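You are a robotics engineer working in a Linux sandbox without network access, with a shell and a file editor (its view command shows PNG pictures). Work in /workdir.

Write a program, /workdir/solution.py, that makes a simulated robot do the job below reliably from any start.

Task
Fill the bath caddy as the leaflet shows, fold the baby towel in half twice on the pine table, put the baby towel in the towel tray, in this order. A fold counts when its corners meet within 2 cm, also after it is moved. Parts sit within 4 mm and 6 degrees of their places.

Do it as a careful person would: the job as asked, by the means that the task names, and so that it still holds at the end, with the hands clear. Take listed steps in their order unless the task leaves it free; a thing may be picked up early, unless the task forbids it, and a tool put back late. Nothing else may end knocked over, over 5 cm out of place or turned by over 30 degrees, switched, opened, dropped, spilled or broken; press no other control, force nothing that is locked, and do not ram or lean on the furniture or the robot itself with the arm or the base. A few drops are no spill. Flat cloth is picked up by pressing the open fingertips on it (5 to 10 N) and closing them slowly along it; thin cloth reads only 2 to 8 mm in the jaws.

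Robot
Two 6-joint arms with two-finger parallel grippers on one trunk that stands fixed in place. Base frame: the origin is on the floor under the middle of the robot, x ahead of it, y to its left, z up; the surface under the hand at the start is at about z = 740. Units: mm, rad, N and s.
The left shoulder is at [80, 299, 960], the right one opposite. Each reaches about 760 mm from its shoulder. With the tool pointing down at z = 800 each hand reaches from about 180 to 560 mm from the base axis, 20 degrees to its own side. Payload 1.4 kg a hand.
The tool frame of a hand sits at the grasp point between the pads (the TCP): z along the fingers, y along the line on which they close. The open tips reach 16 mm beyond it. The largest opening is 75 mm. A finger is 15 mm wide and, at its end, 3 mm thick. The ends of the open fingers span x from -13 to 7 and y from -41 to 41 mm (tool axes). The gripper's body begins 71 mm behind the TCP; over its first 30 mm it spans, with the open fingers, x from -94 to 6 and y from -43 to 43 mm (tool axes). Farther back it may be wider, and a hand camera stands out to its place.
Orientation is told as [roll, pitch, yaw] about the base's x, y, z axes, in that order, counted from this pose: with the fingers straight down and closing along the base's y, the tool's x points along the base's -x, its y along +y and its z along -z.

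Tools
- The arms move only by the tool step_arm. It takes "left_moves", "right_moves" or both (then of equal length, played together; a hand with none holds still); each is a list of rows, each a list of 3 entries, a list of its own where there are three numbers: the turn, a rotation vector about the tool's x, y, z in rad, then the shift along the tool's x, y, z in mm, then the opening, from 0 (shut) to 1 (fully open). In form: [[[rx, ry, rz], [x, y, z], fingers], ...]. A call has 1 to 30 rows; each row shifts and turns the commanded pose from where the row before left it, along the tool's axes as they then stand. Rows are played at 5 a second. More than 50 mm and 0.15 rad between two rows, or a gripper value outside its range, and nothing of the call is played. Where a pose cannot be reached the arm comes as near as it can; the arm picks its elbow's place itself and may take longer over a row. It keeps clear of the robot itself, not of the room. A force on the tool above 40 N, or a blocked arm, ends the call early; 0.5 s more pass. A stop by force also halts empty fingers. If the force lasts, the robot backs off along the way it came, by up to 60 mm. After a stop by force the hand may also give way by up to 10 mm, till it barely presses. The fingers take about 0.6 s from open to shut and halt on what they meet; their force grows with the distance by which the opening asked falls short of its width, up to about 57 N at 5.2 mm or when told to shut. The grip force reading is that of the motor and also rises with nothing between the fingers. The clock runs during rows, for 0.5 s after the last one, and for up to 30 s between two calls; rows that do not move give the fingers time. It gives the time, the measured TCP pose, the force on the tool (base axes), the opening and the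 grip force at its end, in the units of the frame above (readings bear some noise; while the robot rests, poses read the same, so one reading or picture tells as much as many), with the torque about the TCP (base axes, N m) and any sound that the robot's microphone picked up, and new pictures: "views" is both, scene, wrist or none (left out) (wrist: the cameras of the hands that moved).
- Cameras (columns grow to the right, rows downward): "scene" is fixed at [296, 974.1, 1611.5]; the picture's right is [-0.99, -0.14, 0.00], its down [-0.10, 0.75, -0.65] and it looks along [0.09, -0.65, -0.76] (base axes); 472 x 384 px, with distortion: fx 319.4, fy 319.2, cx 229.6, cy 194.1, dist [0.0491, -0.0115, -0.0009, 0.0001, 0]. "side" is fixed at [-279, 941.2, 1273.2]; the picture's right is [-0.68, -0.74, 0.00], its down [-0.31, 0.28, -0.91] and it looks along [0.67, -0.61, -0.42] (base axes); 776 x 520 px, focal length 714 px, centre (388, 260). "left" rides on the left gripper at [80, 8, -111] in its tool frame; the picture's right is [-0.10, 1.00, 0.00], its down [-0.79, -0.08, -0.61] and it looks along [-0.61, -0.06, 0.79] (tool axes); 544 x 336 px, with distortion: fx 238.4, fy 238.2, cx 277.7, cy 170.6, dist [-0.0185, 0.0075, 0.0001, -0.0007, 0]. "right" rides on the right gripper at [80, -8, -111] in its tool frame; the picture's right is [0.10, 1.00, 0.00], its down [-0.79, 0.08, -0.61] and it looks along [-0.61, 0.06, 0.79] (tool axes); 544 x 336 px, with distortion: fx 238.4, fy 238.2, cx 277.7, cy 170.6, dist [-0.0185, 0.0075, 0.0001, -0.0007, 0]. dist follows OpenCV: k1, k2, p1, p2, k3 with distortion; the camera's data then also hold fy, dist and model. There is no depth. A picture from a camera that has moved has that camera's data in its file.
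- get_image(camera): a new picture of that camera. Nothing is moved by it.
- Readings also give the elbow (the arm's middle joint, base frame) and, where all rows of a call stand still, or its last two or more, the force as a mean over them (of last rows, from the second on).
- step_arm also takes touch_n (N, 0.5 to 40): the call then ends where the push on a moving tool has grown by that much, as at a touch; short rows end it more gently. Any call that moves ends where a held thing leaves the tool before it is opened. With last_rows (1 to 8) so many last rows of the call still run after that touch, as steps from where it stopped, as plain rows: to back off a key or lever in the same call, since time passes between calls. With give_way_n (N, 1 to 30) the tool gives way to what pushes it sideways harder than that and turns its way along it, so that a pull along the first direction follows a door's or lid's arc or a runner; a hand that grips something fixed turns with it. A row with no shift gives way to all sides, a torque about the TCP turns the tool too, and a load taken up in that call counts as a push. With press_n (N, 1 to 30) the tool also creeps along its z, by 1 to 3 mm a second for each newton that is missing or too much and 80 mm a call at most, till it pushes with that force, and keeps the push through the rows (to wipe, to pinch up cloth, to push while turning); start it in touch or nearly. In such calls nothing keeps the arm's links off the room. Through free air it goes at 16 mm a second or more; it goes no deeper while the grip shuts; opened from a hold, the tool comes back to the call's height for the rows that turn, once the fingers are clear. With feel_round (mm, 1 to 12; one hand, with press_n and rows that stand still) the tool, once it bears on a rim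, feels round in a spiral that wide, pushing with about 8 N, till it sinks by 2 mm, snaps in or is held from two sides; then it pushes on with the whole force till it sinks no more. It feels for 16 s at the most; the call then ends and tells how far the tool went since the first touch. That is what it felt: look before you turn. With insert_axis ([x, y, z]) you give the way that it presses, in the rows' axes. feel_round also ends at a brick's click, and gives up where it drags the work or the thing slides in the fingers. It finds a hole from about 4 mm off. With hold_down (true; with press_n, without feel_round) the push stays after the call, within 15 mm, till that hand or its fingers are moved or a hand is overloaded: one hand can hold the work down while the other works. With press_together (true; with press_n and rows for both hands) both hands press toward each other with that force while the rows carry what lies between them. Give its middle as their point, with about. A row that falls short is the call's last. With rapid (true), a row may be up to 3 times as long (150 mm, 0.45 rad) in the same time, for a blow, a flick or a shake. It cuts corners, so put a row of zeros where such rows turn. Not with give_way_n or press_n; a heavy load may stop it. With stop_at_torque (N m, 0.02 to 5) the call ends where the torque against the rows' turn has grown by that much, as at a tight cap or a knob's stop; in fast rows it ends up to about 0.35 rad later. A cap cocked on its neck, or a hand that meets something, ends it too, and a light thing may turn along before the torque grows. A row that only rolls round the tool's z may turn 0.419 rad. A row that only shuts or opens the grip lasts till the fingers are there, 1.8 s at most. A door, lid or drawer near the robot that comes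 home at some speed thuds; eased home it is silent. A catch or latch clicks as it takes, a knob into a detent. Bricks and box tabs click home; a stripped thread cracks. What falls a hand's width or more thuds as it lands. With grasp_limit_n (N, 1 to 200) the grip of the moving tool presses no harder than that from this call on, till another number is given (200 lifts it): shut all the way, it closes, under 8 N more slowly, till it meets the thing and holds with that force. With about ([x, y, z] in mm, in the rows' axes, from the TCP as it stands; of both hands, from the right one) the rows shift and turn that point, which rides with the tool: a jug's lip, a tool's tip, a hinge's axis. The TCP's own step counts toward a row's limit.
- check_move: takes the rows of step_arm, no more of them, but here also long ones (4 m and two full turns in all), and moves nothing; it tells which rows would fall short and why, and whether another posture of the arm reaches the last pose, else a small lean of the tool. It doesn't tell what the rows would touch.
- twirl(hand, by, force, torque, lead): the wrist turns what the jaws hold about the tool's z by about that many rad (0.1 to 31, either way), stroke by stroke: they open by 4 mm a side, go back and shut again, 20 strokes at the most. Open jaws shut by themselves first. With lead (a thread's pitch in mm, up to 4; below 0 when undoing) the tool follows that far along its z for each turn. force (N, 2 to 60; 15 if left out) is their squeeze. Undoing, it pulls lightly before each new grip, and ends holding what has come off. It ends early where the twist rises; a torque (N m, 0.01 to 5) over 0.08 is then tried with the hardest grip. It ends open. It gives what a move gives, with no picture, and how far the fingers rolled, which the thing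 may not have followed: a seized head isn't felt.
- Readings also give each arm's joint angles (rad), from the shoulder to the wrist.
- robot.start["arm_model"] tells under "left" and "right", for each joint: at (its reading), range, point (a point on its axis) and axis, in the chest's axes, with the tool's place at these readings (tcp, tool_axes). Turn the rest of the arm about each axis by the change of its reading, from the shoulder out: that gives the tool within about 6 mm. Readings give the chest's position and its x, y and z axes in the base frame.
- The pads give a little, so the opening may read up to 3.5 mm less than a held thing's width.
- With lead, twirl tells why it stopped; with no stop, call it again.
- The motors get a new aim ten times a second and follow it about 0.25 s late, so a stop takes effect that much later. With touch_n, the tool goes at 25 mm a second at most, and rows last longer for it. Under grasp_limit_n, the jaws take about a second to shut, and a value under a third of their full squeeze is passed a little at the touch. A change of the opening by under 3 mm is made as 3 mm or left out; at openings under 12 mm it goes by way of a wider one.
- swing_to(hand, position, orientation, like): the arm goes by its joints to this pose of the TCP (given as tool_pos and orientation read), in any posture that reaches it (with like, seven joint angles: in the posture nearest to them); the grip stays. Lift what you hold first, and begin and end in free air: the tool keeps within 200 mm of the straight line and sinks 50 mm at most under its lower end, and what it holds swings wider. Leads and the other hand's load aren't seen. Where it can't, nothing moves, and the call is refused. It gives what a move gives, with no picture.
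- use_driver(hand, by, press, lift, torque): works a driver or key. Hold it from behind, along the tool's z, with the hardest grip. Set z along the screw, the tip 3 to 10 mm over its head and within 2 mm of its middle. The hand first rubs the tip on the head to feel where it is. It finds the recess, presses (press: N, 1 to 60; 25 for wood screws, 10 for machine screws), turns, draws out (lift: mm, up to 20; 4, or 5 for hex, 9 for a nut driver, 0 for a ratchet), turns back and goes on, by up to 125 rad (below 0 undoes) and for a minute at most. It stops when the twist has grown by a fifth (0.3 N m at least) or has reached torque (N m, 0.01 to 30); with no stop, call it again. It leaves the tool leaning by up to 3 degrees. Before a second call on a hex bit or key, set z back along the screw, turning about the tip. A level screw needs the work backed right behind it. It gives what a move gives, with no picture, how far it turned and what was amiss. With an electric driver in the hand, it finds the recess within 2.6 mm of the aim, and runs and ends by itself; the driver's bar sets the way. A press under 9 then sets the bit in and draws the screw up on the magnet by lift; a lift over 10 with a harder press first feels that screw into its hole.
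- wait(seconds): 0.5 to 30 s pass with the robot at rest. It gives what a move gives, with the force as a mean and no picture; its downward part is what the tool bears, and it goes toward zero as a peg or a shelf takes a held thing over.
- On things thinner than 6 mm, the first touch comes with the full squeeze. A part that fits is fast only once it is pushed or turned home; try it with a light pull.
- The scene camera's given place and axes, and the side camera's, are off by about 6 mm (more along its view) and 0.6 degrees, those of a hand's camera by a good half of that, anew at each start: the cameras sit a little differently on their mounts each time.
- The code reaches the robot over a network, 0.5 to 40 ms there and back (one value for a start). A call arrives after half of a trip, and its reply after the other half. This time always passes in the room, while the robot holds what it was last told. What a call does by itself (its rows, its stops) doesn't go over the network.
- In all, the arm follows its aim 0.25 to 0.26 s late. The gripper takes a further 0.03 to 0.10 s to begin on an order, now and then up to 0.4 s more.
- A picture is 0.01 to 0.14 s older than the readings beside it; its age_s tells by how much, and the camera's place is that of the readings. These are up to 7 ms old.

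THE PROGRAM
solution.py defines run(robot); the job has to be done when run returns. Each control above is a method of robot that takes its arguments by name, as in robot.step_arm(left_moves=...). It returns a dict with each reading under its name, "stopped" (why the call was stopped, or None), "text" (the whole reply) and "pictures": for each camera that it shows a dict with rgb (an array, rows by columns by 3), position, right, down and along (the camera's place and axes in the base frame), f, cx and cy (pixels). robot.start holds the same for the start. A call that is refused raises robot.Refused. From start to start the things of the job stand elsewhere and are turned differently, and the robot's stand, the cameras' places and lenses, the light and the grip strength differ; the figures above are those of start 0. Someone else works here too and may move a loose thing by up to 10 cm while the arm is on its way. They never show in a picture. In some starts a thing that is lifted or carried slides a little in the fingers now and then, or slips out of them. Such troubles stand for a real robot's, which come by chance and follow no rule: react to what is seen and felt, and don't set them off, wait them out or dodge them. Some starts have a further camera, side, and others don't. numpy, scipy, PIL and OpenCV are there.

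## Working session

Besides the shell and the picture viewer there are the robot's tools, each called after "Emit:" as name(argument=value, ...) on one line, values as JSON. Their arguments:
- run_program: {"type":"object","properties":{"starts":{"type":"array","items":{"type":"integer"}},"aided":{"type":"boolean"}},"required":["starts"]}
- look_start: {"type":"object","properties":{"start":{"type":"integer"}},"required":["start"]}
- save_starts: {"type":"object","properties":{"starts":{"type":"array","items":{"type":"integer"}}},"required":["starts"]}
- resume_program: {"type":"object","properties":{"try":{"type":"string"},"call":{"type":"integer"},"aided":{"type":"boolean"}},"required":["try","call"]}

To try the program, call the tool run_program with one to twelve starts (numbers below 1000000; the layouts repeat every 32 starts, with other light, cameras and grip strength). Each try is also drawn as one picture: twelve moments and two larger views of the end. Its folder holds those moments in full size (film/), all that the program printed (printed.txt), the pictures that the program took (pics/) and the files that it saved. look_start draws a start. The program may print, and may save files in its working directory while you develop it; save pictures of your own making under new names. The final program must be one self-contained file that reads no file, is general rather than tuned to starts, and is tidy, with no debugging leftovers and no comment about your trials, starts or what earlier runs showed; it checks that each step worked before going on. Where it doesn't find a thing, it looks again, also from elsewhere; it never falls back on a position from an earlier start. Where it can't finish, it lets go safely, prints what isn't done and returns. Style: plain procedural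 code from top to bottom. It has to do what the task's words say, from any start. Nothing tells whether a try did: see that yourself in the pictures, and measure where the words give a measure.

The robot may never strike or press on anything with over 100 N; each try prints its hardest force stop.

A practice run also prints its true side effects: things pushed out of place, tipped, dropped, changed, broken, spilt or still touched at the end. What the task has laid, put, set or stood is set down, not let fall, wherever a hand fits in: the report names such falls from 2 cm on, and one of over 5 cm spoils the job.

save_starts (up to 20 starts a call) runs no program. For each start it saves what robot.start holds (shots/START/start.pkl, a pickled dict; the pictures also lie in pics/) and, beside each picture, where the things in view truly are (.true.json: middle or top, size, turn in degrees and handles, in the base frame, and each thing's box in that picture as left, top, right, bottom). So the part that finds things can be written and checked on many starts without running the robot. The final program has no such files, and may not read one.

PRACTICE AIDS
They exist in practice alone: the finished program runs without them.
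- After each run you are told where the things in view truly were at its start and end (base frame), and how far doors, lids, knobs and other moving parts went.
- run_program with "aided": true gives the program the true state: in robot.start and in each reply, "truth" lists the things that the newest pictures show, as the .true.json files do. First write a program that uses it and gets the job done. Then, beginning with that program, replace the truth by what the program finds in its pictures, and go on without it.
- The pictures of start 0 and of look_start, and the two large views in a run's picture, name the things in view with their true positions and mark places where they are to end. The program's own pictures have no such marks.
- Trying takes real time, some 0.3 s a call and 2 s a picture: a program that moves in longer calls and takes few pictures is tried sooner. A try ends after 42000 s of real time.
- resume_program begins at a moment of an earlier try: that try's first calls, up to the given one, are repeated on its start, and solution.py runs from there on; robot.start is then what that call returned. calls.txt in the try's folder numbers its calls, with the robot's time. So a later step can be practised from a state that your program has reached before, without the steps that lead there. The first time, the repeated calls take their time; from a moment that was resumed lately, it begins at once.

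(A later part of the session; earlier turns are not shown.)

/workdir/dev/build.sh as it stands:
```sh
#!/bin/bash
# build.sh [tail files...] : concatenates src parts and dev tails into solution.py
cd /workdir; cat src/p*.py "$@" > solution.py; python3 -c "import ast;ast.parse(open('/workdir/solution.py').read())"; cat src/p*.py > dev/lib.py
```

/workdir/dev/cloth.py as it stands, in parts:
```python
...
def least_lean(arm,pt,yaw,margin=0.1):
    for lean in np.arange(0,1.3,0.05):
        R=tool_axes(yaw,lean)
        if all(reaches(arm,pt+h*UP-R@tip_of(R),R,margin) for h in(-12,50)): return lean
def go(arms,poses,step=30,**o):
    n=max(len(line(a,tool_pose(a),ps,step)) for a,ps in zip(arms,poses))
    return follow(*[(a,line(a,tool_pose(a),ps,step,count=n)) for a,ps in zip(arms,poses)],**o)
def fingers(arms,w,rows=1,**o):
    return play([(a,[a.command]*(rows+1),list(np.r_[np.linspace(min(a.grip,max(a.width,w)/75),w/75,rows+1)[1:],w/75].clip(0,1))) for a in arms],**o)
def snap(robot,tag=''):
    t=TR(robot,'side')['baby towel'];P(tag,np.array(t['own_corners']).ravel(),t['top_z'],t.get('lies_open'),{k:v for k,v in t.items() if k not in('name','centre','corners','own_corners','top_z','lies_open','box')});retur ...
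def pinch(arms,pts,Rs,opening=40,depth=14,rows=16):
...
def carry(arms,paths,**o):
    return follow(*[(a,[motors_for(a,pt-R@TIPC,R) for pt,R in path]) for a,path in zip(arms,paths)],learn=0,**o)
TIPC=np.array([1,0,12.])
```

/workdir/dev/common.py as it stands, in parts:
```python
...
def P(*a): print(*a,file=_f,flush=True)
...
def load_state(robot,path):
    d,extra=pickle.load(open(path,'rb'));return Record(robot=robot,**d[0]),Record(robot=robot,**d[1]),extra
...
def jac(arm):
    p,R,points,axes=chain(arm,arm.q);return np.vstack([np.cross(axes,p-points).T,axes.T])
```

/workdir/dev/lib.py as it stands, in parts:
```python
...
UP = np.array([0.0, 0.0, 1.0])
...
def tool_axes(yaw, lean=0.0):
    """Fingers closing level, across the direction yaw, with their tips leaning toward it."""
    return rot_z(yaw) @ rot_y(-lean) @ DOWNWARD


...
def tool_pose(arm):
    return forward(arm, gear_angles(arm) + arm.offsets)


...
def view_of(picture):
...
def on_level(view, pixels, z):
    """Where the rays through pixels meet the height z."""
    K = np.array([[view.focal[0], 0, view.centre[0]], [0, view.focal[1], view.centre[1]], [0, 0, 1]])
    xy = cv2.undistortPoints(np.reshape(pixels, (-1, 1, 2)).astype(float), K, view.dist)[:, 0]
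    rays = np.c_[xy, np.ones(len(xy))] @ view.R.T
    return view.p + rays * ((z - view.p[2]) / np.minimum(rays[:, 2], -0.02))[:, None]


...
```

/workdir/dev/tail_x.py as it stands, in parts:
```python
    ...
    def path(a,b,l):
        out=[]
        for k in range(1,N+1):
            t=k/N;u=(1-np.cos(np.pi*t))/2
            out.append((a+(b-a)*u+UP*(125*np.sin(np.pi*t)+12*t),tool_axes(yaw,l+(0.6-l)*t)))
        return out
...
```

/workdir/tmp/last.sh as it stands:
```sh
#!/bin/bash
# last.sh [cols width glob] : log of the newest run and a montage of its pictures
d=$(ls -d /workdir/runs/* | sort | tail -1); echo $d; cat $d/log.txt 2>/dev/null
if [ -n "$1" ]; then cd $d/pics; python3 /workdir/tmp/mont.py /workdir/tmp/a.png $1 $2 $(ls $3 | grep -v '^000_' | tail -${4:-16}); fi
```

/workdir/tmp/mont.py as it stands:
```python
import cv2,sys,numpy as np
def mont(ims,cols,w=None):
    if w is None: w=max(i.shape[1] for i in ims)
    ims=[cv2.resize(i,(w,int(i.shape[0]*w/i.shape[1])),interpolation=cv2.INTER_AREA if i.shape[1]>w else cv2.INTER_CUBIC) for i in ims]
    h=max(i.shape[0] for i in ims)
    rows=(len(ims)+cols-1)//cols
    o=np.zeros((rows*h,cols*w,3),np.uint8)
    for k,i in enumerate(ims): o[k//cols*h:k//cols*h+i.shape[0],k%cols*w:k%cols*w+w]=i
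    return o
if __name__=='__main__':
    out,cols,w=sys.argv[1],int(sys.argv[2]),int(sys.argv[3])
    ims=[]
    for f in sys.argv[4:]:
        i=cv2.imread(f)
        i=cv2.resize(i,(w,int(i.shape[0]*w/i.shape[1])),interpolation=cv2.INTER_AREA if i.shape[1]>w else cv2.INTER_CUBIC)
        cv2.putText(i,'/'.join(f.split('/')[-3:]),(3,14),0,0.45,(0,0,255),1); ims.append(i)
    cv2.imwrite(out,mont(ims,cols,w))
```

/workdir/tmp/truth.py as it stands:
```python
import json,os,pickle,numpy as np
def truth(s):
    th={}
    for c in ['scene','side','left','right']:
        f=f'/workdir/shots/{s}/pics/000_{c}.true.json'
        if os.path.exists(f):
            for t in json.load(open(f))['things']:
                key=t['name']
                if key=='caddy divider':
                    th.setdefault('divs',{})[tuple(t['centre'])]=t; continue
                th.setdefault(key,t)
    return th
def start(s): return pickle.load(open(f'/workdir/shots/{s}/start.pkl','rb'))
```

Emit:
resume_program(try="018_start10", call=54, aided=true)

```text
start 10: the program ran to its end; ended at 129 s after 21 calls; force stops 0; side effects: none; picture: runs/019_start10/film.png
truly, at the start (base frame, mm): bath caddy middle [509.0, 408.0, 760.0], turned -90.0 degrees; bath foam bottle middle [640.0, 632.0, 802.0], turned 59.0 degrees; shampoo bottle middle [447.0, 669.0, 799.0], turned 23.0 degrees; body milk bottle middle [631.0, 406.0, 794.0], turned -1.0 degrees; massage oil bottle middle [287.0, 553.0, 789.0], turned -96.0 degrees; caddy divider middle [318.0, 673.0, 769.0], turned -83.0 degrees; caddy divider middle [325.0, 622.0, 769.0], turned -83.0 degrees; baby soap middle [361.0, 499.0, 752.0], turned -90.0 degrees; cream jar middle [613.0, 723.0, 763.0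], turned -1.0 degrees; little duck middle [292.0, 465.0, 764.0], turned 53.0 degrees; baby hairbrush middle [305.0, 357.0, 805.0], turned -74.0 degrees; bath thermometer middle [363.0, 377.0, 797.0], turned -74.0 degrees; baby towel middle [440.0, 95.0, 745.0], its own corners [[278.0, 233.0, 743.0], [266.0, -26.0, 743.0], [602.0, -21.0, 743.0], [616.0, 205.0, 743.0]], 96% lying open; pine table top [645.0, 250.0, 740.0], turned -90.0 degrees; towel tray top [416.0, -143.0, 744.0], turned -85.0 degrees; brush block middle [334.0, 368.0, 756.0], turned -74.0 degrees
truly, at the end (base frame, mm): bath caddy middle [509.0, 408.0, 760.0], turned -90.0 degrees; bath foam bottle middle [640.0, 632.0, 802.0], turned 59.0 degrees; shampoo bottle middle [447.0, 669.0, 799.0], turned 23.0 degrees; body milk bottle middle [631.0, 406.0, 794.0], turned -1.0 degrees; massage oil bottle middle [287.0, 553.0, 789.0], turned -96.0 degrees; caddy divider middle [318.0, 673.0, 769.0], turned -83.0 degrees; caddy divider middle [325.0, 622.0, 769.0], turned -83.0 degrees; baby soap middle [361.0, 499.0, 752.0], turned -90.0 degrees; cream jar middle [613.0, 723.0, 763.0], turned -1.0 degrees; little duck middle [292.0, 465.0, 764.0], turned 53.0 degrees; baby hairbrush middle [305.0, 357.0, 805.0], turned -74.0 degrees; bath thermometer middle [363.0, 377.0, 797.0], turned -74.0 degrees; baby towel middle [333.0, 102.0, 749.0], its own corners [[293.0, 236.0, 743.0], [274.0, -23.0, 743.0], [335.0, -18.0, 755.0], [324.0, 233.0, 755.0]], 43% lying open; pine table top [645.0, 250.0, 740.0], turned -90.0 degrees; towel tray top [416.0, -143.0, 744.0], turned -85.0 degrees; brush block middle [334.0, 368.0, 756.0], turned -74.0 degrees
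```

```bash
cd /workdir && tmp/last.sh 3 640 '*side.png' 9
```

```text
/workdir/runs/019_start10
start [278. 233. 743. 266. -26. 743. 602. -21. 743. 616. 205. 743.] 770.0 0.96 {}
[np.float64(0.4), np.float64(0.65)]
miss [array([-0.7, -3.5, -1.2]), array([-0.2,  3.8,  1.9])]
pressed [array([-2.3, -1. , -1.8]), array([-3.7,  1.4,  3.4])]
pressed [280. 233. 743. 268. -27. 743. 607. -18. 743. 618. 203. 742.] 770.0 0.96 {}
width [3.6, 3.6] [array([-9.7,  4.6, -2.5]), array([-6.2, -3.5,  3.5])]
pinched [294. 236. 743. 275. -23. 743. 610.   2. 743. 619. 189. 741.] 760.0 0.94 {}
k0 [294. 236. 743. 275. -23. 743. 570.   0. 812. 571. 191. 796.] 827.0 0.85 {}
[3.6, 3.6]
k4 [294. 236. 743. 275. -23. 743. 491.   2. 859. 490. 195. 844.] 874.0 0.63 {}
[3.6, 3.6]
k8 [294. 236. 743. 275. -23. 743. 395.   7. 865. 395. 202. 845.] 880.0 0.47 {}
[3.6, 3.6]
k12 [293. 236. 743. 274. -23. 743. 317.   8. 821. 319. 206. 804.] 836.0 0.39 {}
[3.6, 3.6]
k16 [293. 236. 743. 274. -23. 743. 316.   9. 819. 307. 206. 791.] 834.0 0.41 {}
[3.6, 3.6]
open [293. 236. 743. 274. -23. 743. 335. -18. 755. 324. 233. 755.] 763.0 0.43 {}
up [293. 236. 743. 274. -23. 743. 335. -18. 755. 324. 233. 755.] 763.0 0.43 {}
```

View /workdir/tmp/a.png

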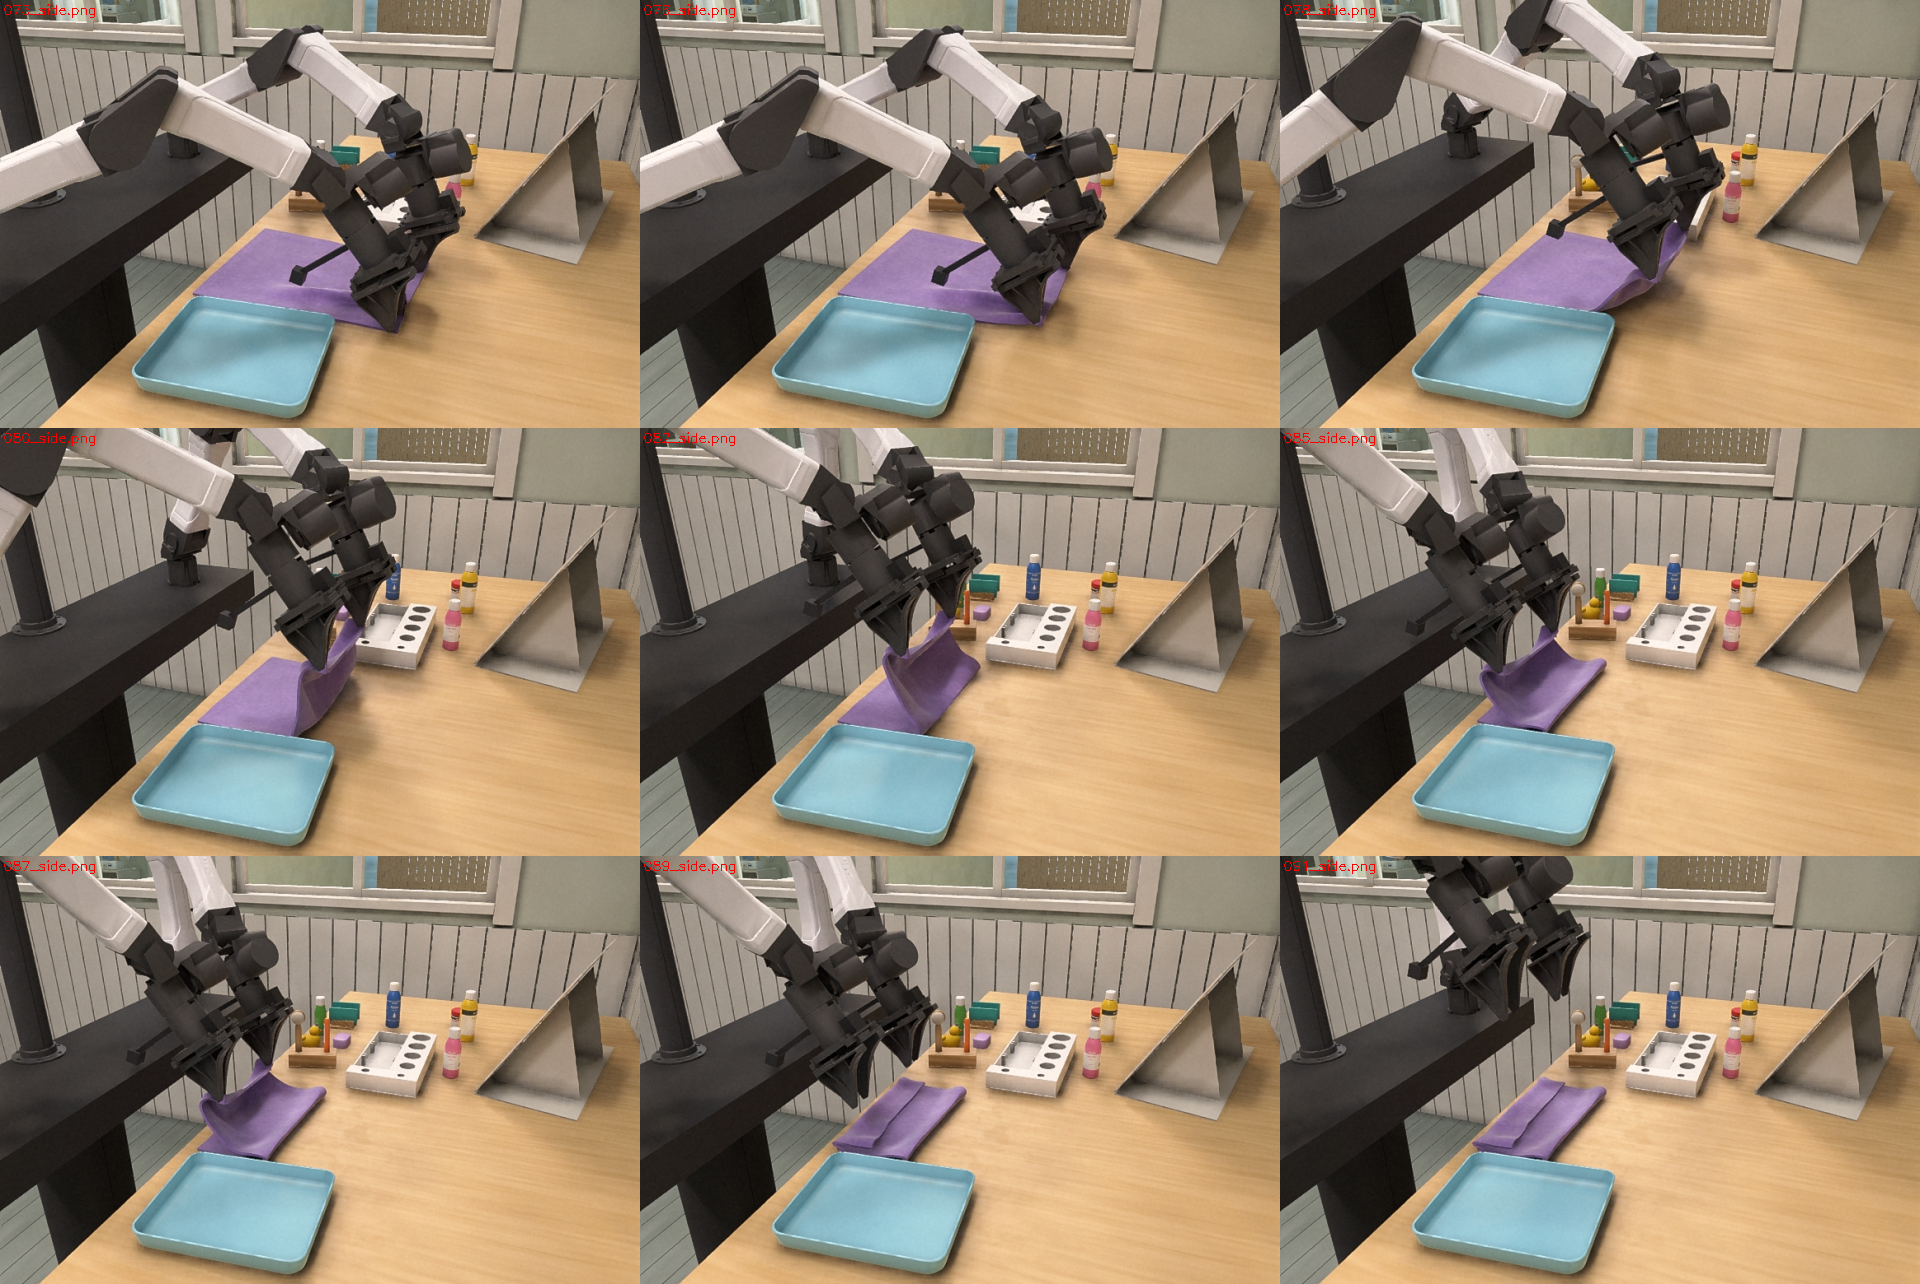

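```bash
cd /workdir && cat runs/019_start10/calls.txt | tail -22; cat runs/019_start10/printed.txt | head; python3 tmp/mont.py tmp/a.png 2 900 shots/0/pics/000_side.png shots/2/pics/000_side.png shots/25/pics/000_side.png shots/10/pics/000_scene.png; ls shots/*/pics/000_side.png | wc -l
```

```text
54 85.0 s step_arm
55 85.0 s get_image
56 88.5 s step_arm
57 90.2 s step_arm
58 92.2 s step_arm
59 92.2 s get_image
60 117.4 s step_arm
61 117.4 s get_image
62 119.1 s step_arm
63 119.1 s get_image
64 120.6 s step_arm
65 120.6 s get_image
66 122.2 s step_arm
67 122.2 s get_image
68 123.7 s step_arm
69 123.7 s get_image
70 124.4 s step_arm
71 124.4 s get_image
72 126.6 s step_arm
73 126.6 s get_image
74 128.9 s step_arm
75 128.9 s get_image
40
```

View /workdir/tmp/a.png

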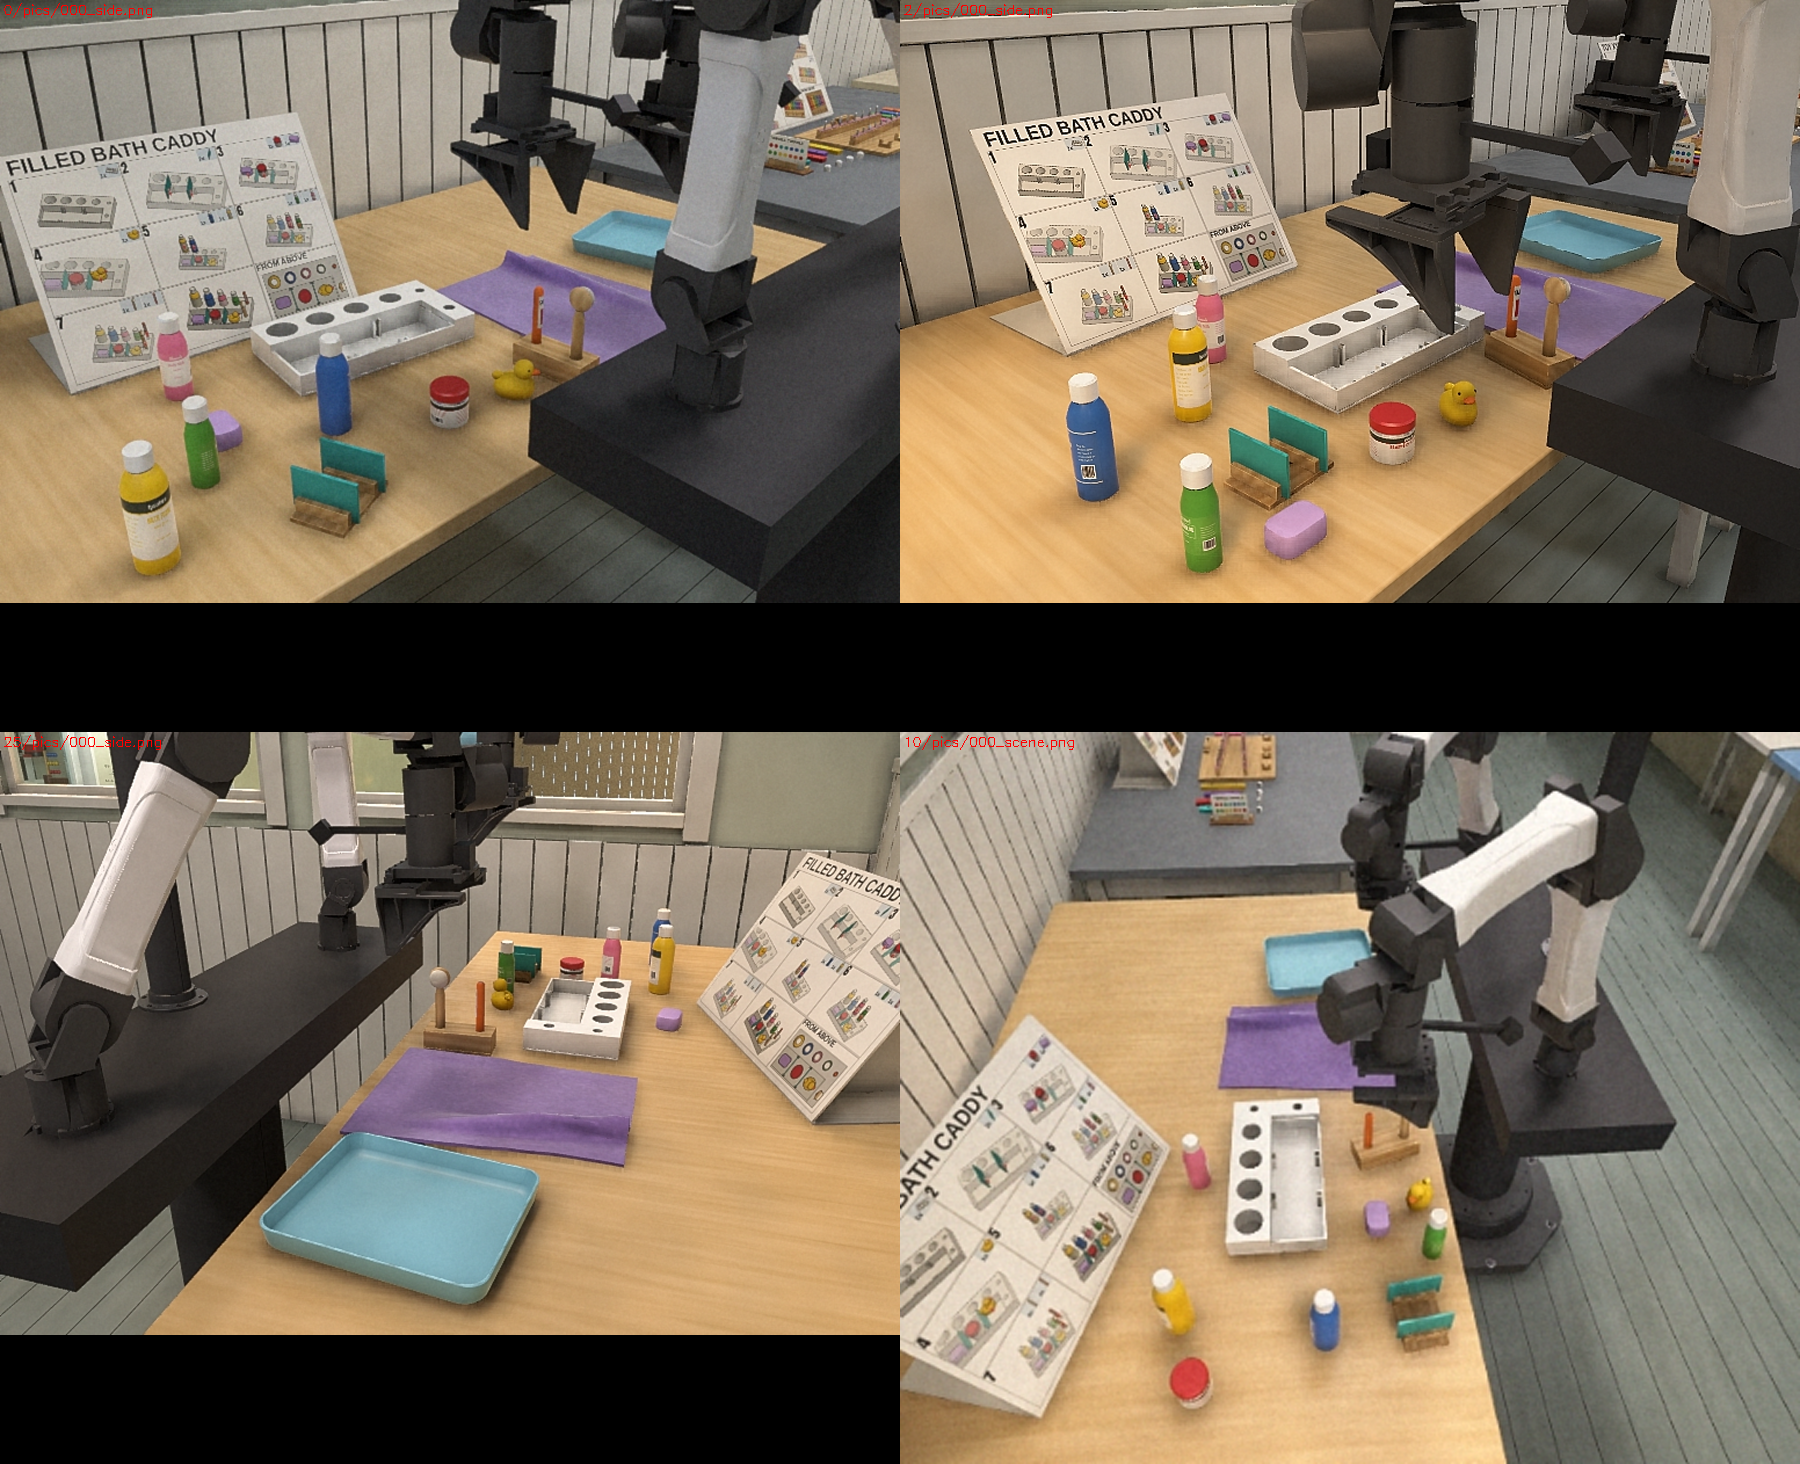

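```bash
cd /workdir/tmp && cat > t8.py <<'E'
import sys;sys.path.insert(0,'../dev')
from lib import *
from truth import *
def tri(obs):
    A=np.zeros((3,3));b=np.zeros(3)
    for s,c,u,v in obs:
        w=view_of(start(s)['pictures'][c]);k=w.rgb.shape[1]/900
        d=on_level(w,[[u*k,v*k]],0)[0]-w.p;d/=np.linalg.norm(d);M=np.eye(3)-np.outer(d,d);A+=M;b+=M@w.p
    return np.linalg.solve(A,b).round()
print(tri([(0,'side',529,403),(2,'side',652,381),(25,'side',422,197),(10,'scene',608,398)]))
print(tri([(0,'side',529,452),(2,'side',648,446),(25,'side',421,236),(10,'scene',606,421)]))
print(tri([(0,'side',772,527),(10,'scene',775,391)]))
w=view_of(start(25)['pictures']['side']);print(on_level(w,[[62*776/900,492*776/900]],892))
E
python3 t8.py
```

```text
[164. 438. 864.]
[161. 433. 800.]
[-80. 438. 862.]
[[ 204.25818144 -452.73210297  892.        ]]
```

```bash
cd /workdir
cat >> dev/common.py <<'E'
class Counted:
    def __init__(s,r,n=0): s.r=r;s.n=n;s.start=r.start;s.Refused=r.Refused;s.arms=None;s.extra=None
    def __getattr__(s,k):
        f=getattr(s.r,k)
        def g(**kw):
            s.n+=1;s.last=f(**kw);return s.last
        return g
def mark(robot):
    pickle.dump(([{k:v for k,v in vars(a).items() if k!='robot'} for a in robot.arms],robot.extra),open('state%d.pkl'%robot.n,'wb'));return robot.n
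def resume(robot,run,n):
    import os
    robot=Counted(robot,n);f='/workdir/runs/%s/state%d.pkl'%(run,n)
    L,Rt,robot.extra=load_state(robot,f if os.path.exists(f) else '/workdir/runs/%s/state.pkl'%run);robot.arms=[L,Rt];return robot,L,Rt
E
python3 - <<'E'
s=open('/workdir/dev/cloth.py').read()
s=s.replace("P(tag,np.array","P(mark(robot),tag,np.array")
open('/workdir/dev/cloth.py','w').write(s)
E
cat > dev/tail_x.py <<'E'
def wrench(robot,arms):
    r=robot.wait(seconds=0.5)
    for a in arms:
        w=np.r_[r[a.hand+'_force'],np.array(r[a.hand+'_ft_torque'])*1e3];tau=jac(a).T@w
        P('  F',w,'tau',tau,'lead',(a.command-a.q)*1e3,'K',-tau/((a.command-a.q)*1e3))
def run(robot):
    robot,L,Rt=resume(robot,'018_start10',54)
    c=snap(robot,'start');arms=[L,Rt]
    ex=(c[3]-c[0]+c[2]-c[1]);ex[2]=0;ex/=np.linalg.norm(ex);ey=np.cross(UP,ex);yaw=np.arctan2(ex[1],ex[0])
    pts=[c[3]-10*ex-22*ey,c[2]-10*ex+22*ey]
    for p in pts:p[2]=743
    leans=[least_lean(a,p,yaw) for a,p in zip(arms,pts)];P(leans)
    Rs=[tool_axes(yaw,l) for l in leans]
    wrench(robot,arms)
    pinch(arms,pts,Rs,opening=30,rows=8);wrench(robot,arms);c=snap(robot,'pinched')
    pts=[tool_pose(a)[0]+tool_pose(a)[1]@TIPC for a in arms]
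    goals=[c[0]+12*ex-22*ey,c[1]+12*ex+22*ey]
    N=20
    def path(a,b,l):
        out=[]
        for k in range(1,N+1):
            t=k/N;u=(1-np.cos(np.pi*t))/2
            out.append((a+(b-a)*u+UP*(120*np.sin(np.pi*t)+12*t),tool_axes(yaw,l+(-0.05-l)*u)))
        return out
    paths=[path(a,b,l) for a,b,l in zip(pts,goals,leans)]
    for k0,k1 in((0,14),(14,17),(17,20)):
        carry(arms,[p[k0:k1] for p in paths]);snap(robot,'k%d'%k1);P([(a.width,tool_pose(a)[0]+tool_pose(a)[1]@TIPC-p[k1-1][0]) for a,p in zip(arms,paths)])
    fingers(arms,30,3);snap(robot,'open')
    go(arms,[(tool_pose(a)[0]+120*UP,tool_pose(a)[1]) for a in arms],step=15);snap(robot,'up')
E
dev/build.sh dev/common.py dev/cloth.py dev/tail_x.py
```

```text
(no output)
```

Emit:
resume_program(try="018_start10", call=54, aided=true)

```text
start 10: the program ran to its end; ended at 119 s after 19 calls; force stops 0; side effects: none; picture: runs/020_start10/film.png
truly, at the start (base frame, mm): bath caddy middle [509.0, 408.0, 760.0], turned -90.0 degrees; bath foam bottle middle [640.0, 632.0, 802.0], turned 59.0 degrees; shampoo bottle middle [447.0, 669.0, 799.0], turned 23.0 degrees; body milk bottle middle [631.0, 406.0, 794.0], turned -1.0 degrees; massage oil bottle middle [287.0, 553.0, 789.0], turned -96.0 degrees; caddy divider middle [318.0, 673.0, 769.0], turned -83.0 degrees; caddy divider middle [325.0, 622.0, 769.0], turned -83.0 degrees; baby soap middle [361.0, 499.0, 752.0], turned -90.0 degrees; cream jar middle [613.0, 723.0, 763.0], turned -1.0 degrees; little duck middle [292.0, 465.0, 764.0], turned 53.0 degrees; baby hairbrush middle [305.0, 357.0, 805.0], turned -74.0 degrees; bath thermometer middle [363.0, 377.0, 797.0], turned -74.0 degrees; baby towel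 middle [440.0, 95.0, 745.0], its own corners [[278.0, 233.0, 743.0], [266.0, -26.0, 743.0], [602.0, -21.0, 743.0], [616.0, 205.0, 743.0]], 96% lying open; pine table top [645.0, 250.0, 740.0], turned -90.0 degrees; towel tray top [416.0, -143.0, 744.0], turned -85.0 degrees; brush block middle [334.0, 368.0, 756.0], turned -74.0 degrees
truly, at the end (base frame, mm): bath caddy middle [509.0, 408.0, 760.0], turned -90.0 degrees; bath foam bottle middle [640.0, 632.0, 802.0], turned 59.0 degrees; shampoo bottle middle [447.0, 669.0, 799.0], turned 23.0 degrees; body milk bottle middle [631.0, 406.0, 794.0], turned -1.0 degrees; massage oil bottle middle [287.0, 553.0, 789.0], turned -96.0 degrees; caddy divider middle [318.0, 673.0, 769.0], turned -83.0 degrees; caddy divider middle [325.0, 622.0, 769.0], turned -83.0 degrees; baby soap middle [361.0, 499.0, 752.0], turned -90.0 degrees; cream jar middle [613.0, 723.0, 763.0], turned -1.0 degrees; little duck middle [292.0, 465.0, 764.0], turned 53.0 degrees; baby hairbrush middle [305.0, 357.0, 805.0], turned -74.0 degrees; bath thermometer middle [363.0, 377.0, 797.0], turned -74.0 degrees; baby towel middle [335.0, 102.0, 748.0], its own corners [[290.0, 234.0, 743.0], [277.0, -22.0, 743.0], [297.0, -9.0, 755.0], [300.0, 229.0, 757.0]], 47% lying open; pine table top [645.0, 250.0, 740.0], turned -90.0 degrees; towel tray top [416.0, -143.0, 744.0], turned -85.0 degrees; brush block middle [334.0, 368.0, 756.0], turned -74.0 degrees
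```

```bash
cd /workdir && cat > tmp/crop.sh <<'E'
#!/bin/bash
# crop.sh cols x0 y0 x1 y1 zoom glob n
d=$(ls -d /workdir/runs/* | sort | tail -1); echo $d; cat $d/log.txt 2>/dev/null
cd $d/pics; python3 - "$@" <<'F'
import sys,glob,cv2
sys.path.insert(0,'/workdir/tmp')
from mont import mont
cols,x0,y0,x1,y1=map(int,sys.argv[1:6]);z=float(sys.argv[6])
fs=[f for f in sorted(glob.glob(sys.argv[7])) if not f.startswith('000_')][-int(sys.argv[8]):]
ims=[]
for f in fs:
    i=cv2.resize(cv2.imread(f)[y0:y1,x0:x1],None,fx=z,fy=z,interpolation=cv2.INTER_CUBIC);cv2.putText(i,f,(3,14),0,.45,(0,0,255),1);ims.append(i)
cv2.imwrite('/workdir/tmp/a.png',mont(ims,cols))
F
E
chmod +x tmp/crop.sh; tmp/crop.sh 3 200 190 560 420 1.5 '*side.png' 6
```

```text
/workdir/runs/020_start10
55 start [278. 233. 743. 266. -26. 743. 602. -21. 743. 616. 205. 743.] 770.0 0.96 {}
[np.float64(0.4), np.float64(0.65)]
  F [  7.3   0.7   3.3 -50.  170.  -60. ] tau [  502.3  -416.  -2194.8 -1474.6  -205.6    69.4] lead [  3.  -20.6   7.5 -19.4 -14.5  -6.2] K [-166.7  -20.2  291.   -76.   -14.2   11.1]
  F [ -6.5  -4.1  -4.9 100.  -90.   80. ] tau [-374.6  897.7 2676.3 1608.7  278.5 -260.7] lead [  1.7  12.2 -19.7  23.7  16.   10.6] K [220.4 -73.6 135.8 -68.  -17.4  24.6]
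miss [array([-1. , -3.2, -1.4]), array([-0.5,  2.4, -0.9])]
pressed [array([-3. , -1.3, -1.8]), array([-4.2,  0.3,  2.7])]
60 pressed [281. 233. 743. 269. -27. 743. 608. -18. 742. 619. 203. 741.] 769.0 0.97 {}
width [4.4, 3.1] [array([-8.1,  1.3, -2.1]), array([-7.5, -2. ,  2.9])]
  F [  0.5   0.7   7.2 -70.  170.  -10. ] tau [  436.  -3845.4 -2112.1  -329.7   -40.7     0.2] lead [-6.5 53.5 10.6 -7.5 -9.9 10.5] K [ 67.3  71.9 199.9 -43.9  -4.1  -0. ]
  F [ -4.7  -4.4   4.1 -50.   80.  110. ] tau [ -819.2 -1070.7   493.1  1059.7   380.2  -316.5] lead [ 6.  47.6  3.7  9.4  6.  13. ] K [ 137.7   22.5 -132.9 -112.6  -63.7   24.3]
63 pinched [292. 235. 743. 279. -25. 743. 611.   1. 742. 617. 196. 742.] 761.0 0.95 {}
65 k14 [290. 234. 743. 279. -25. 743. 357.   3. 837. 358. 208. 826.] 857.0 0.47 {}
[(4.4, array([-2.1, -6.4, -5.2])), (3.1, array([-0.1,  6. , -1.9]))]
67 k17 [290. 234. 743. 279. -25. 743. 316.   6. 801. 312. 212. 788.] 822.0 0.42 {}
[(4.4, array([-0.1, -7. , -1.7])), (3.1, array([6.7, 9.2, 3.7]))]
69 k20 [290. 234. 743. 279. -25. 743. 298.   6. 748. 298. 219. 749.] 770.0 0.46 {}
[(4.4, array([-3.1, -8.6,  2.2])), (3.1, array([5.1, 9.9, 4.1]))]
71 open [290. 234. 742. 277. -21. 743. 298.   8. 752. 299. 224. 748.] 765.0 0.45 {}
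73 up [290. 234. 743. 277. -22. 743. 297.  -9. 755. 300. 229. 757.] 765.0 0.47 {}
```

View /workdir/tmp/a.png

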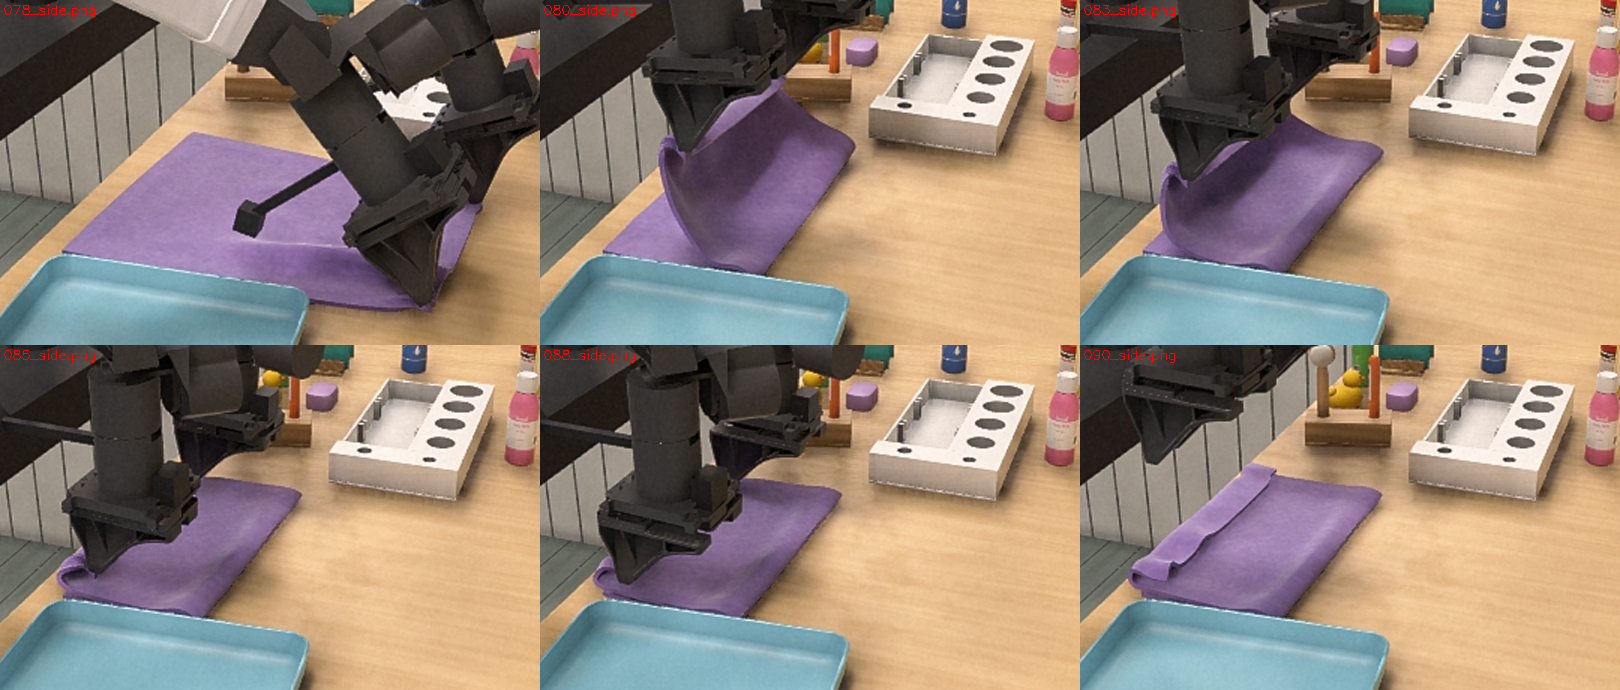

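```bash
cd /workdir && cat > dev/tail_x.py <<'E'
def run(robot):
    robot,L,Rt=resume(robot,'020_start10',63)
    c=snap(robot,'start');arms=[L,Rt];yaw=0.0;ex=np.array([1.,0,0]);ey=np.cross(UP,ex)
    pts=[tool_pose(a)[0]+tool_pose(a)[1]@TIPC for a in arms];leans=[.4,.65]
    goals=[c[0]+12*ex-32*ey,c[1]+12*ex+32*ey]
    N=20
    def path(a,b,l):
        out=[]
        for k in range(1,N+1):
            t=k/N;u=np.interp(t,[0,.15,1],[0,.08,1])
            out.append((a+(b-a)*u+UP*np.interp(u,[0,.08,.25,.45,.65,1],[0,45,80,70,26,20]),tool_axes(yaw,np.interp(u,[0,.6,1],[l,.5,0]))))
        return out
    paths=[path(a,b,l) for a,b,l in zip(pts,goals,leans)]
    for k0,k1 in((0,10),(10,15),(15,20)):
        carry(arms,[p[k0:k1] for p in paths]);snap(robot,'k%d'%k1);P([(a.width,tool_pose(a)[0]+tool_pose(a)[1]@TIPC-p[k1-1][0]) for a,p in zip(arms,paths)])
    fingers(arms,40,1);snap(robot,'open')
    go(arms,[(tool_pose(a)[0]+120*UP,tool_pose(a)[1]) for a in arms],step=15);snap(robot,'up')
E
dev/build.sh dev/common.py dev/cloth.py dev/tail_x.py
```

```text
(no output)
```

Emit:
resume_program(try="020_start10", call=63, aided=true)

```text
start 10: the program ran to its end; ended at 113 s after 11 calls; force stops 0; side effects: none; picture: runs/021_start10/film.png
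truly, at the start (base frame, mm): bath caddy middle [509.0, 408.0, 760.0], turned -90.0 degrees; bath foam bottle middle [640.0, 632.0, 802.0], turned 59.0 degrees; shampoo bottle middle [447.0, 669.0, 799.0], turned 23.0 degrees; body milk bottle middle [631.0, 406.0, 794.0], turned -1.0 degrees; massage oil bottle middle [287.0, 553.0, 789.0], turned -96.0 degrees; caddy divider middle [318.0, 673.0, 769.0], turned -83.0 degrees; caddy divider middle [325.0, 622.0, 769.0], turned -83.0 degrees; baby soap middle [361.0, 499.0, 752.0], turned -90.0 degrees; cream jar middle [613.0, 723.0, 763.0], turned -1.0 degrees; little duck middle [292.0, 465.0, 764.0], turned 53.0 degrees; baby hairbrush middle [305.0, 357.0, 805.0], turned -74.0 degrees; bath thermometer middle [363.0, 377.0, 797.0], turned -74.0 degrees; baby towel middle [440.0, 95.0, 745.0], its own corners [[278.0, 233.0, 743.0], [266.0, -26.0, 743.0], [602.0, -21.0, 743.0], [616.0, 205.0, 743.0]], 96% lying open; pine table top [645.0, 250.0, 740.0], turned -90.0 degrees; towel tray top [416.0, -143.0, 744.0], turned -85.0 degrees; brush block middle [334.0, 368.0, 756.0], turned -74.0 degrees
truly, at the end (base frame, mm): bath caddy middle [509.0, 408.0, 760.0], turned -90.0 degrees; bath foam bottle middle [640.0, 632.0, 802.0], turned 59.0 degrees; shampoo bottle middle [447.0, 669.0, 799.0], turned 23.0 degrees; body milk bottle middle [631.0, 406.0, 794.0], turned -1.0 degrees; massage oil bottle middle [287.0, 553.0, 789.0], turned -96.0 degrees; caddy divider middle [318.0, 673.0, 769.0], turned -83.0 degrees; caddy divider middle [325.0, 622.0, 769.0], turned -83.0 degrees; baby soap middle [361.0, 499.0, 752.0], turned -90.0 degrees; cream jar middle [613.0, 723.0, 763.0], turned -1.0 degrees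; little duck middle [292.0, 465.0, 764.0], turned 53.0 degrees; baby hairbrush middle [305.0, 357.0, 805.0], turned -74.0 degrees; bath thermometer middle [363.0, 377.0, 797.0], turned -74.0 degrees; baby towel middle [325.0, 105.0, 746.0], its own corners [[233.0, 228.0, 743.0], [252.0, -31.0, 743.0], [252.0, -7.0, 764.0], [231.0, 214.0, 749.0]], 52% lying open; pine table top [645.0, 250.0, 740.0], turned -90.0 degrees; towel tray top [416.0, -143.0, 744.0], turned -85.0 degrees; brush block middle [334.0, 368.0, 756.0], turned -74.0 degrees
```

```bash
cd /workdir && tmp/crop.sh 3 200 190 560 420 1.5 '*side.png' 6
```

```text
/workdir/runs/021_start10
64 start [292. 235. 743. 279. -25. 743. 611.   1. 742. 617. 196. 742.] 761.0 0.95 {}
66 k10 [291. 234. 743. 278. -25. 743. 465.   1. 802. 469. 201. 790.] 814.0 0.64 {}
[(4.4, array([-2.9,  0.7, -5.2])), (3.1, array([-0.3, -2.2, -3.7]))]
68 k15 [289. 234. 743. 278. -25. 743. 386.   4. 761. 387. 211. 754.] 776.0 0.57 {}
[(4.4, array([ 0.1, -0.4, -2.1])), (3.1, array([6.2, 0.1, 1.2]))]
70 k20 [233. 228. 743. 252. -31. 743. 301.   9. 756. 305. 216. 752.] 777.0 0.52 {}
[(4.4, array([ 2.8, -1.5, -0.3])), (3.1, array([7.9, 2.7, 4.1]))]
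72 open [233. 228. 743. 252. -31. 743. 314.  -1. 755. 316. 220. 765.] 779.0 0.52 {}
74 up [233. 228. 743. 252. -31. 743. 252.  -7. 764. 231. 214. 749.] 768.0 0.52 {}
```

View /workdir/tmp/a.png

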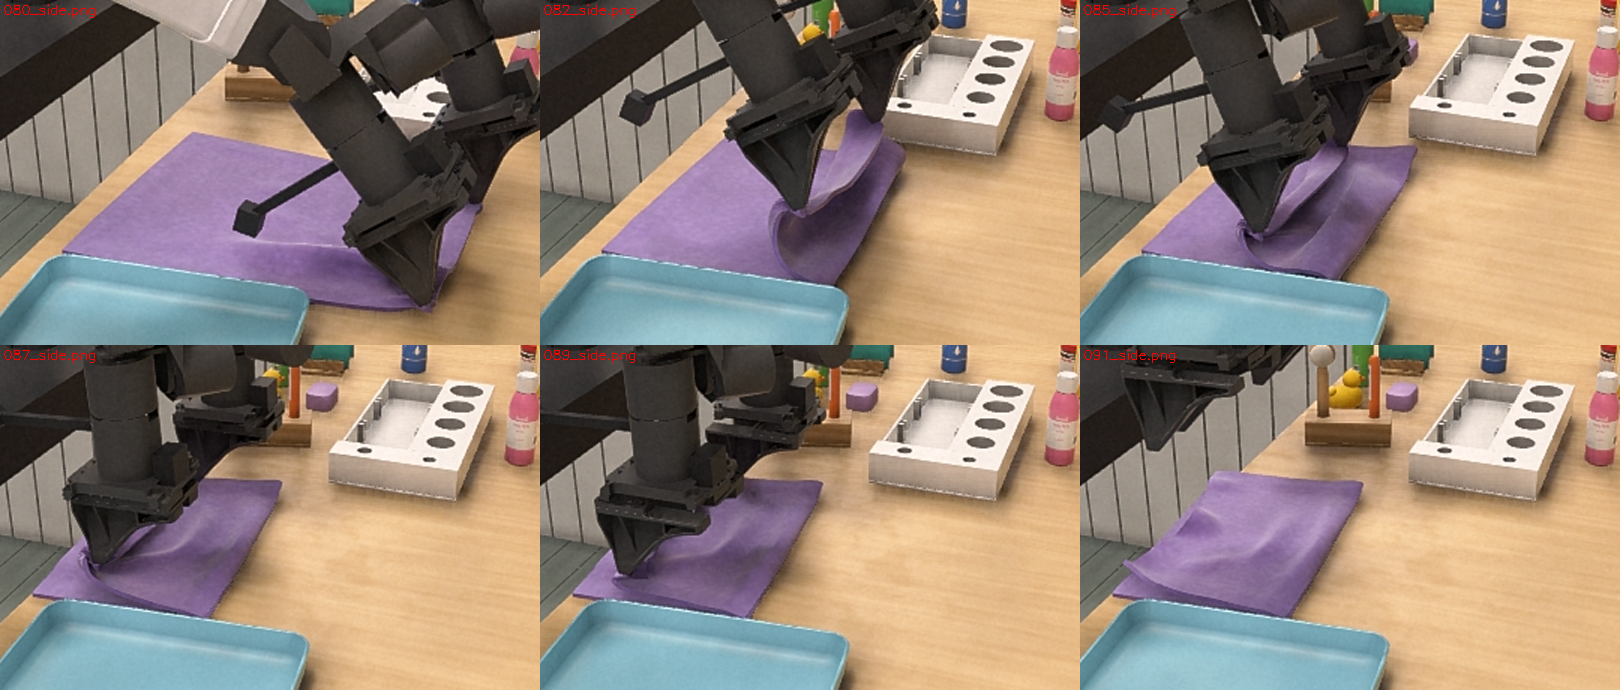

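```bash
cd /workdir && cat >> dev/cloth.py <<'E'
def frame_of(c):
    ey=c[0]-c[1];ey[2]=0;ey/=np.linalg.norm(ey);ex=np.cross(ey,UP);o=(c[0]+c[1])/2;o[2]=740;return o,ex,ey,np.arctan2(ex[1],ex[0])
def report(c):
    o,ex,ey,yaw=frame_of(c);P('   L',(c[3]-c[0])@np.array([ex,ey,UP]).T,'R',(c[2]-c[1])@np.array([ex,ey,UP]).T)
def tips(arms): return [tool_pose(a)[0]+tool_pose(a)[1]@TIPC for a in arms]
def lean_of(a): return np.arcsin(np.clip(-tool_pose(a)[1][2,0],-1,1))
def dense(knots,step=18):
    knots=np.array(knots,float);out=[]
    for a,b in zip(knots,knots[1:]):
        n=int(np.linalg.norm((b-a)[:2])/step)+1;out+=[a+(b-a)*(k+1)/n for k in range(n)]
    return np.array(out)
E
cat > dev/tail_x.py <<'E'
def run(robot):
    robot,L,Rt=resume(robot,'018_start10',54)
    c=snap(robot,'start');arms=[L,Rt];o,ex,ey,yaw=frame_of(c)
    pts=[c[3]-11*ex-19*ey,c[2]-11*ex+19*ey]
    for p in pts:p[2]=743
    leans=[least_lean(a,p,yaw) for a,p in zip(arms,pts)];P(leans)
    pinch(arms,pts,[tool_axes(yaw,l) for l in leans],opening=24,rows=4,depth=12);c=snap(robot,'pinched')
    o,ex,ey,yaw=frame_of(c);t=tips(arms);u0=np.mean([(p-o)@ex for p in t]);P(u0,[(p-o)@ey for p in t])
    K=dense([[u0,8,0],[u0-25,40,1],[185,140,1],[90,62,1],[45,34,1]])
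    paths=[[(o+u*ex+h*UP+ey*((1-w)*((p-o)@ey)+w*s*104)+ex*(1-w)*((p-o)@ex-u0),tool_axes(yaw,np.interp(u,[45,185,330],[0.1,.5,l]))) for u,h,w in K] for p,s,l in zip(t,(1,-1),leans)]
    n=len(K);top=K[:,1].argmax()+1
    for k0,k1 in((0,top),(top,n-3),(n-3,n)):
        carry(arms,[p[k0:k1] for p in paths]);snap(robot,'k%d'%k1);P([(a.width,t-p[k1-1][0]) for a,t,p in zip(arms,tips(arms),paths)])
    fingers(arms,50,1);snap(robot,'open')
    go(arms,[(tool_pose(a)[0]+120*UP,tool_pose(a)[1]) for a in arms],step=15);report(snap(robot,'up'))
E
dev/build.sh dev/common.py dev/cloth.py dev/tail_x.py
```

```text
(no output)
```

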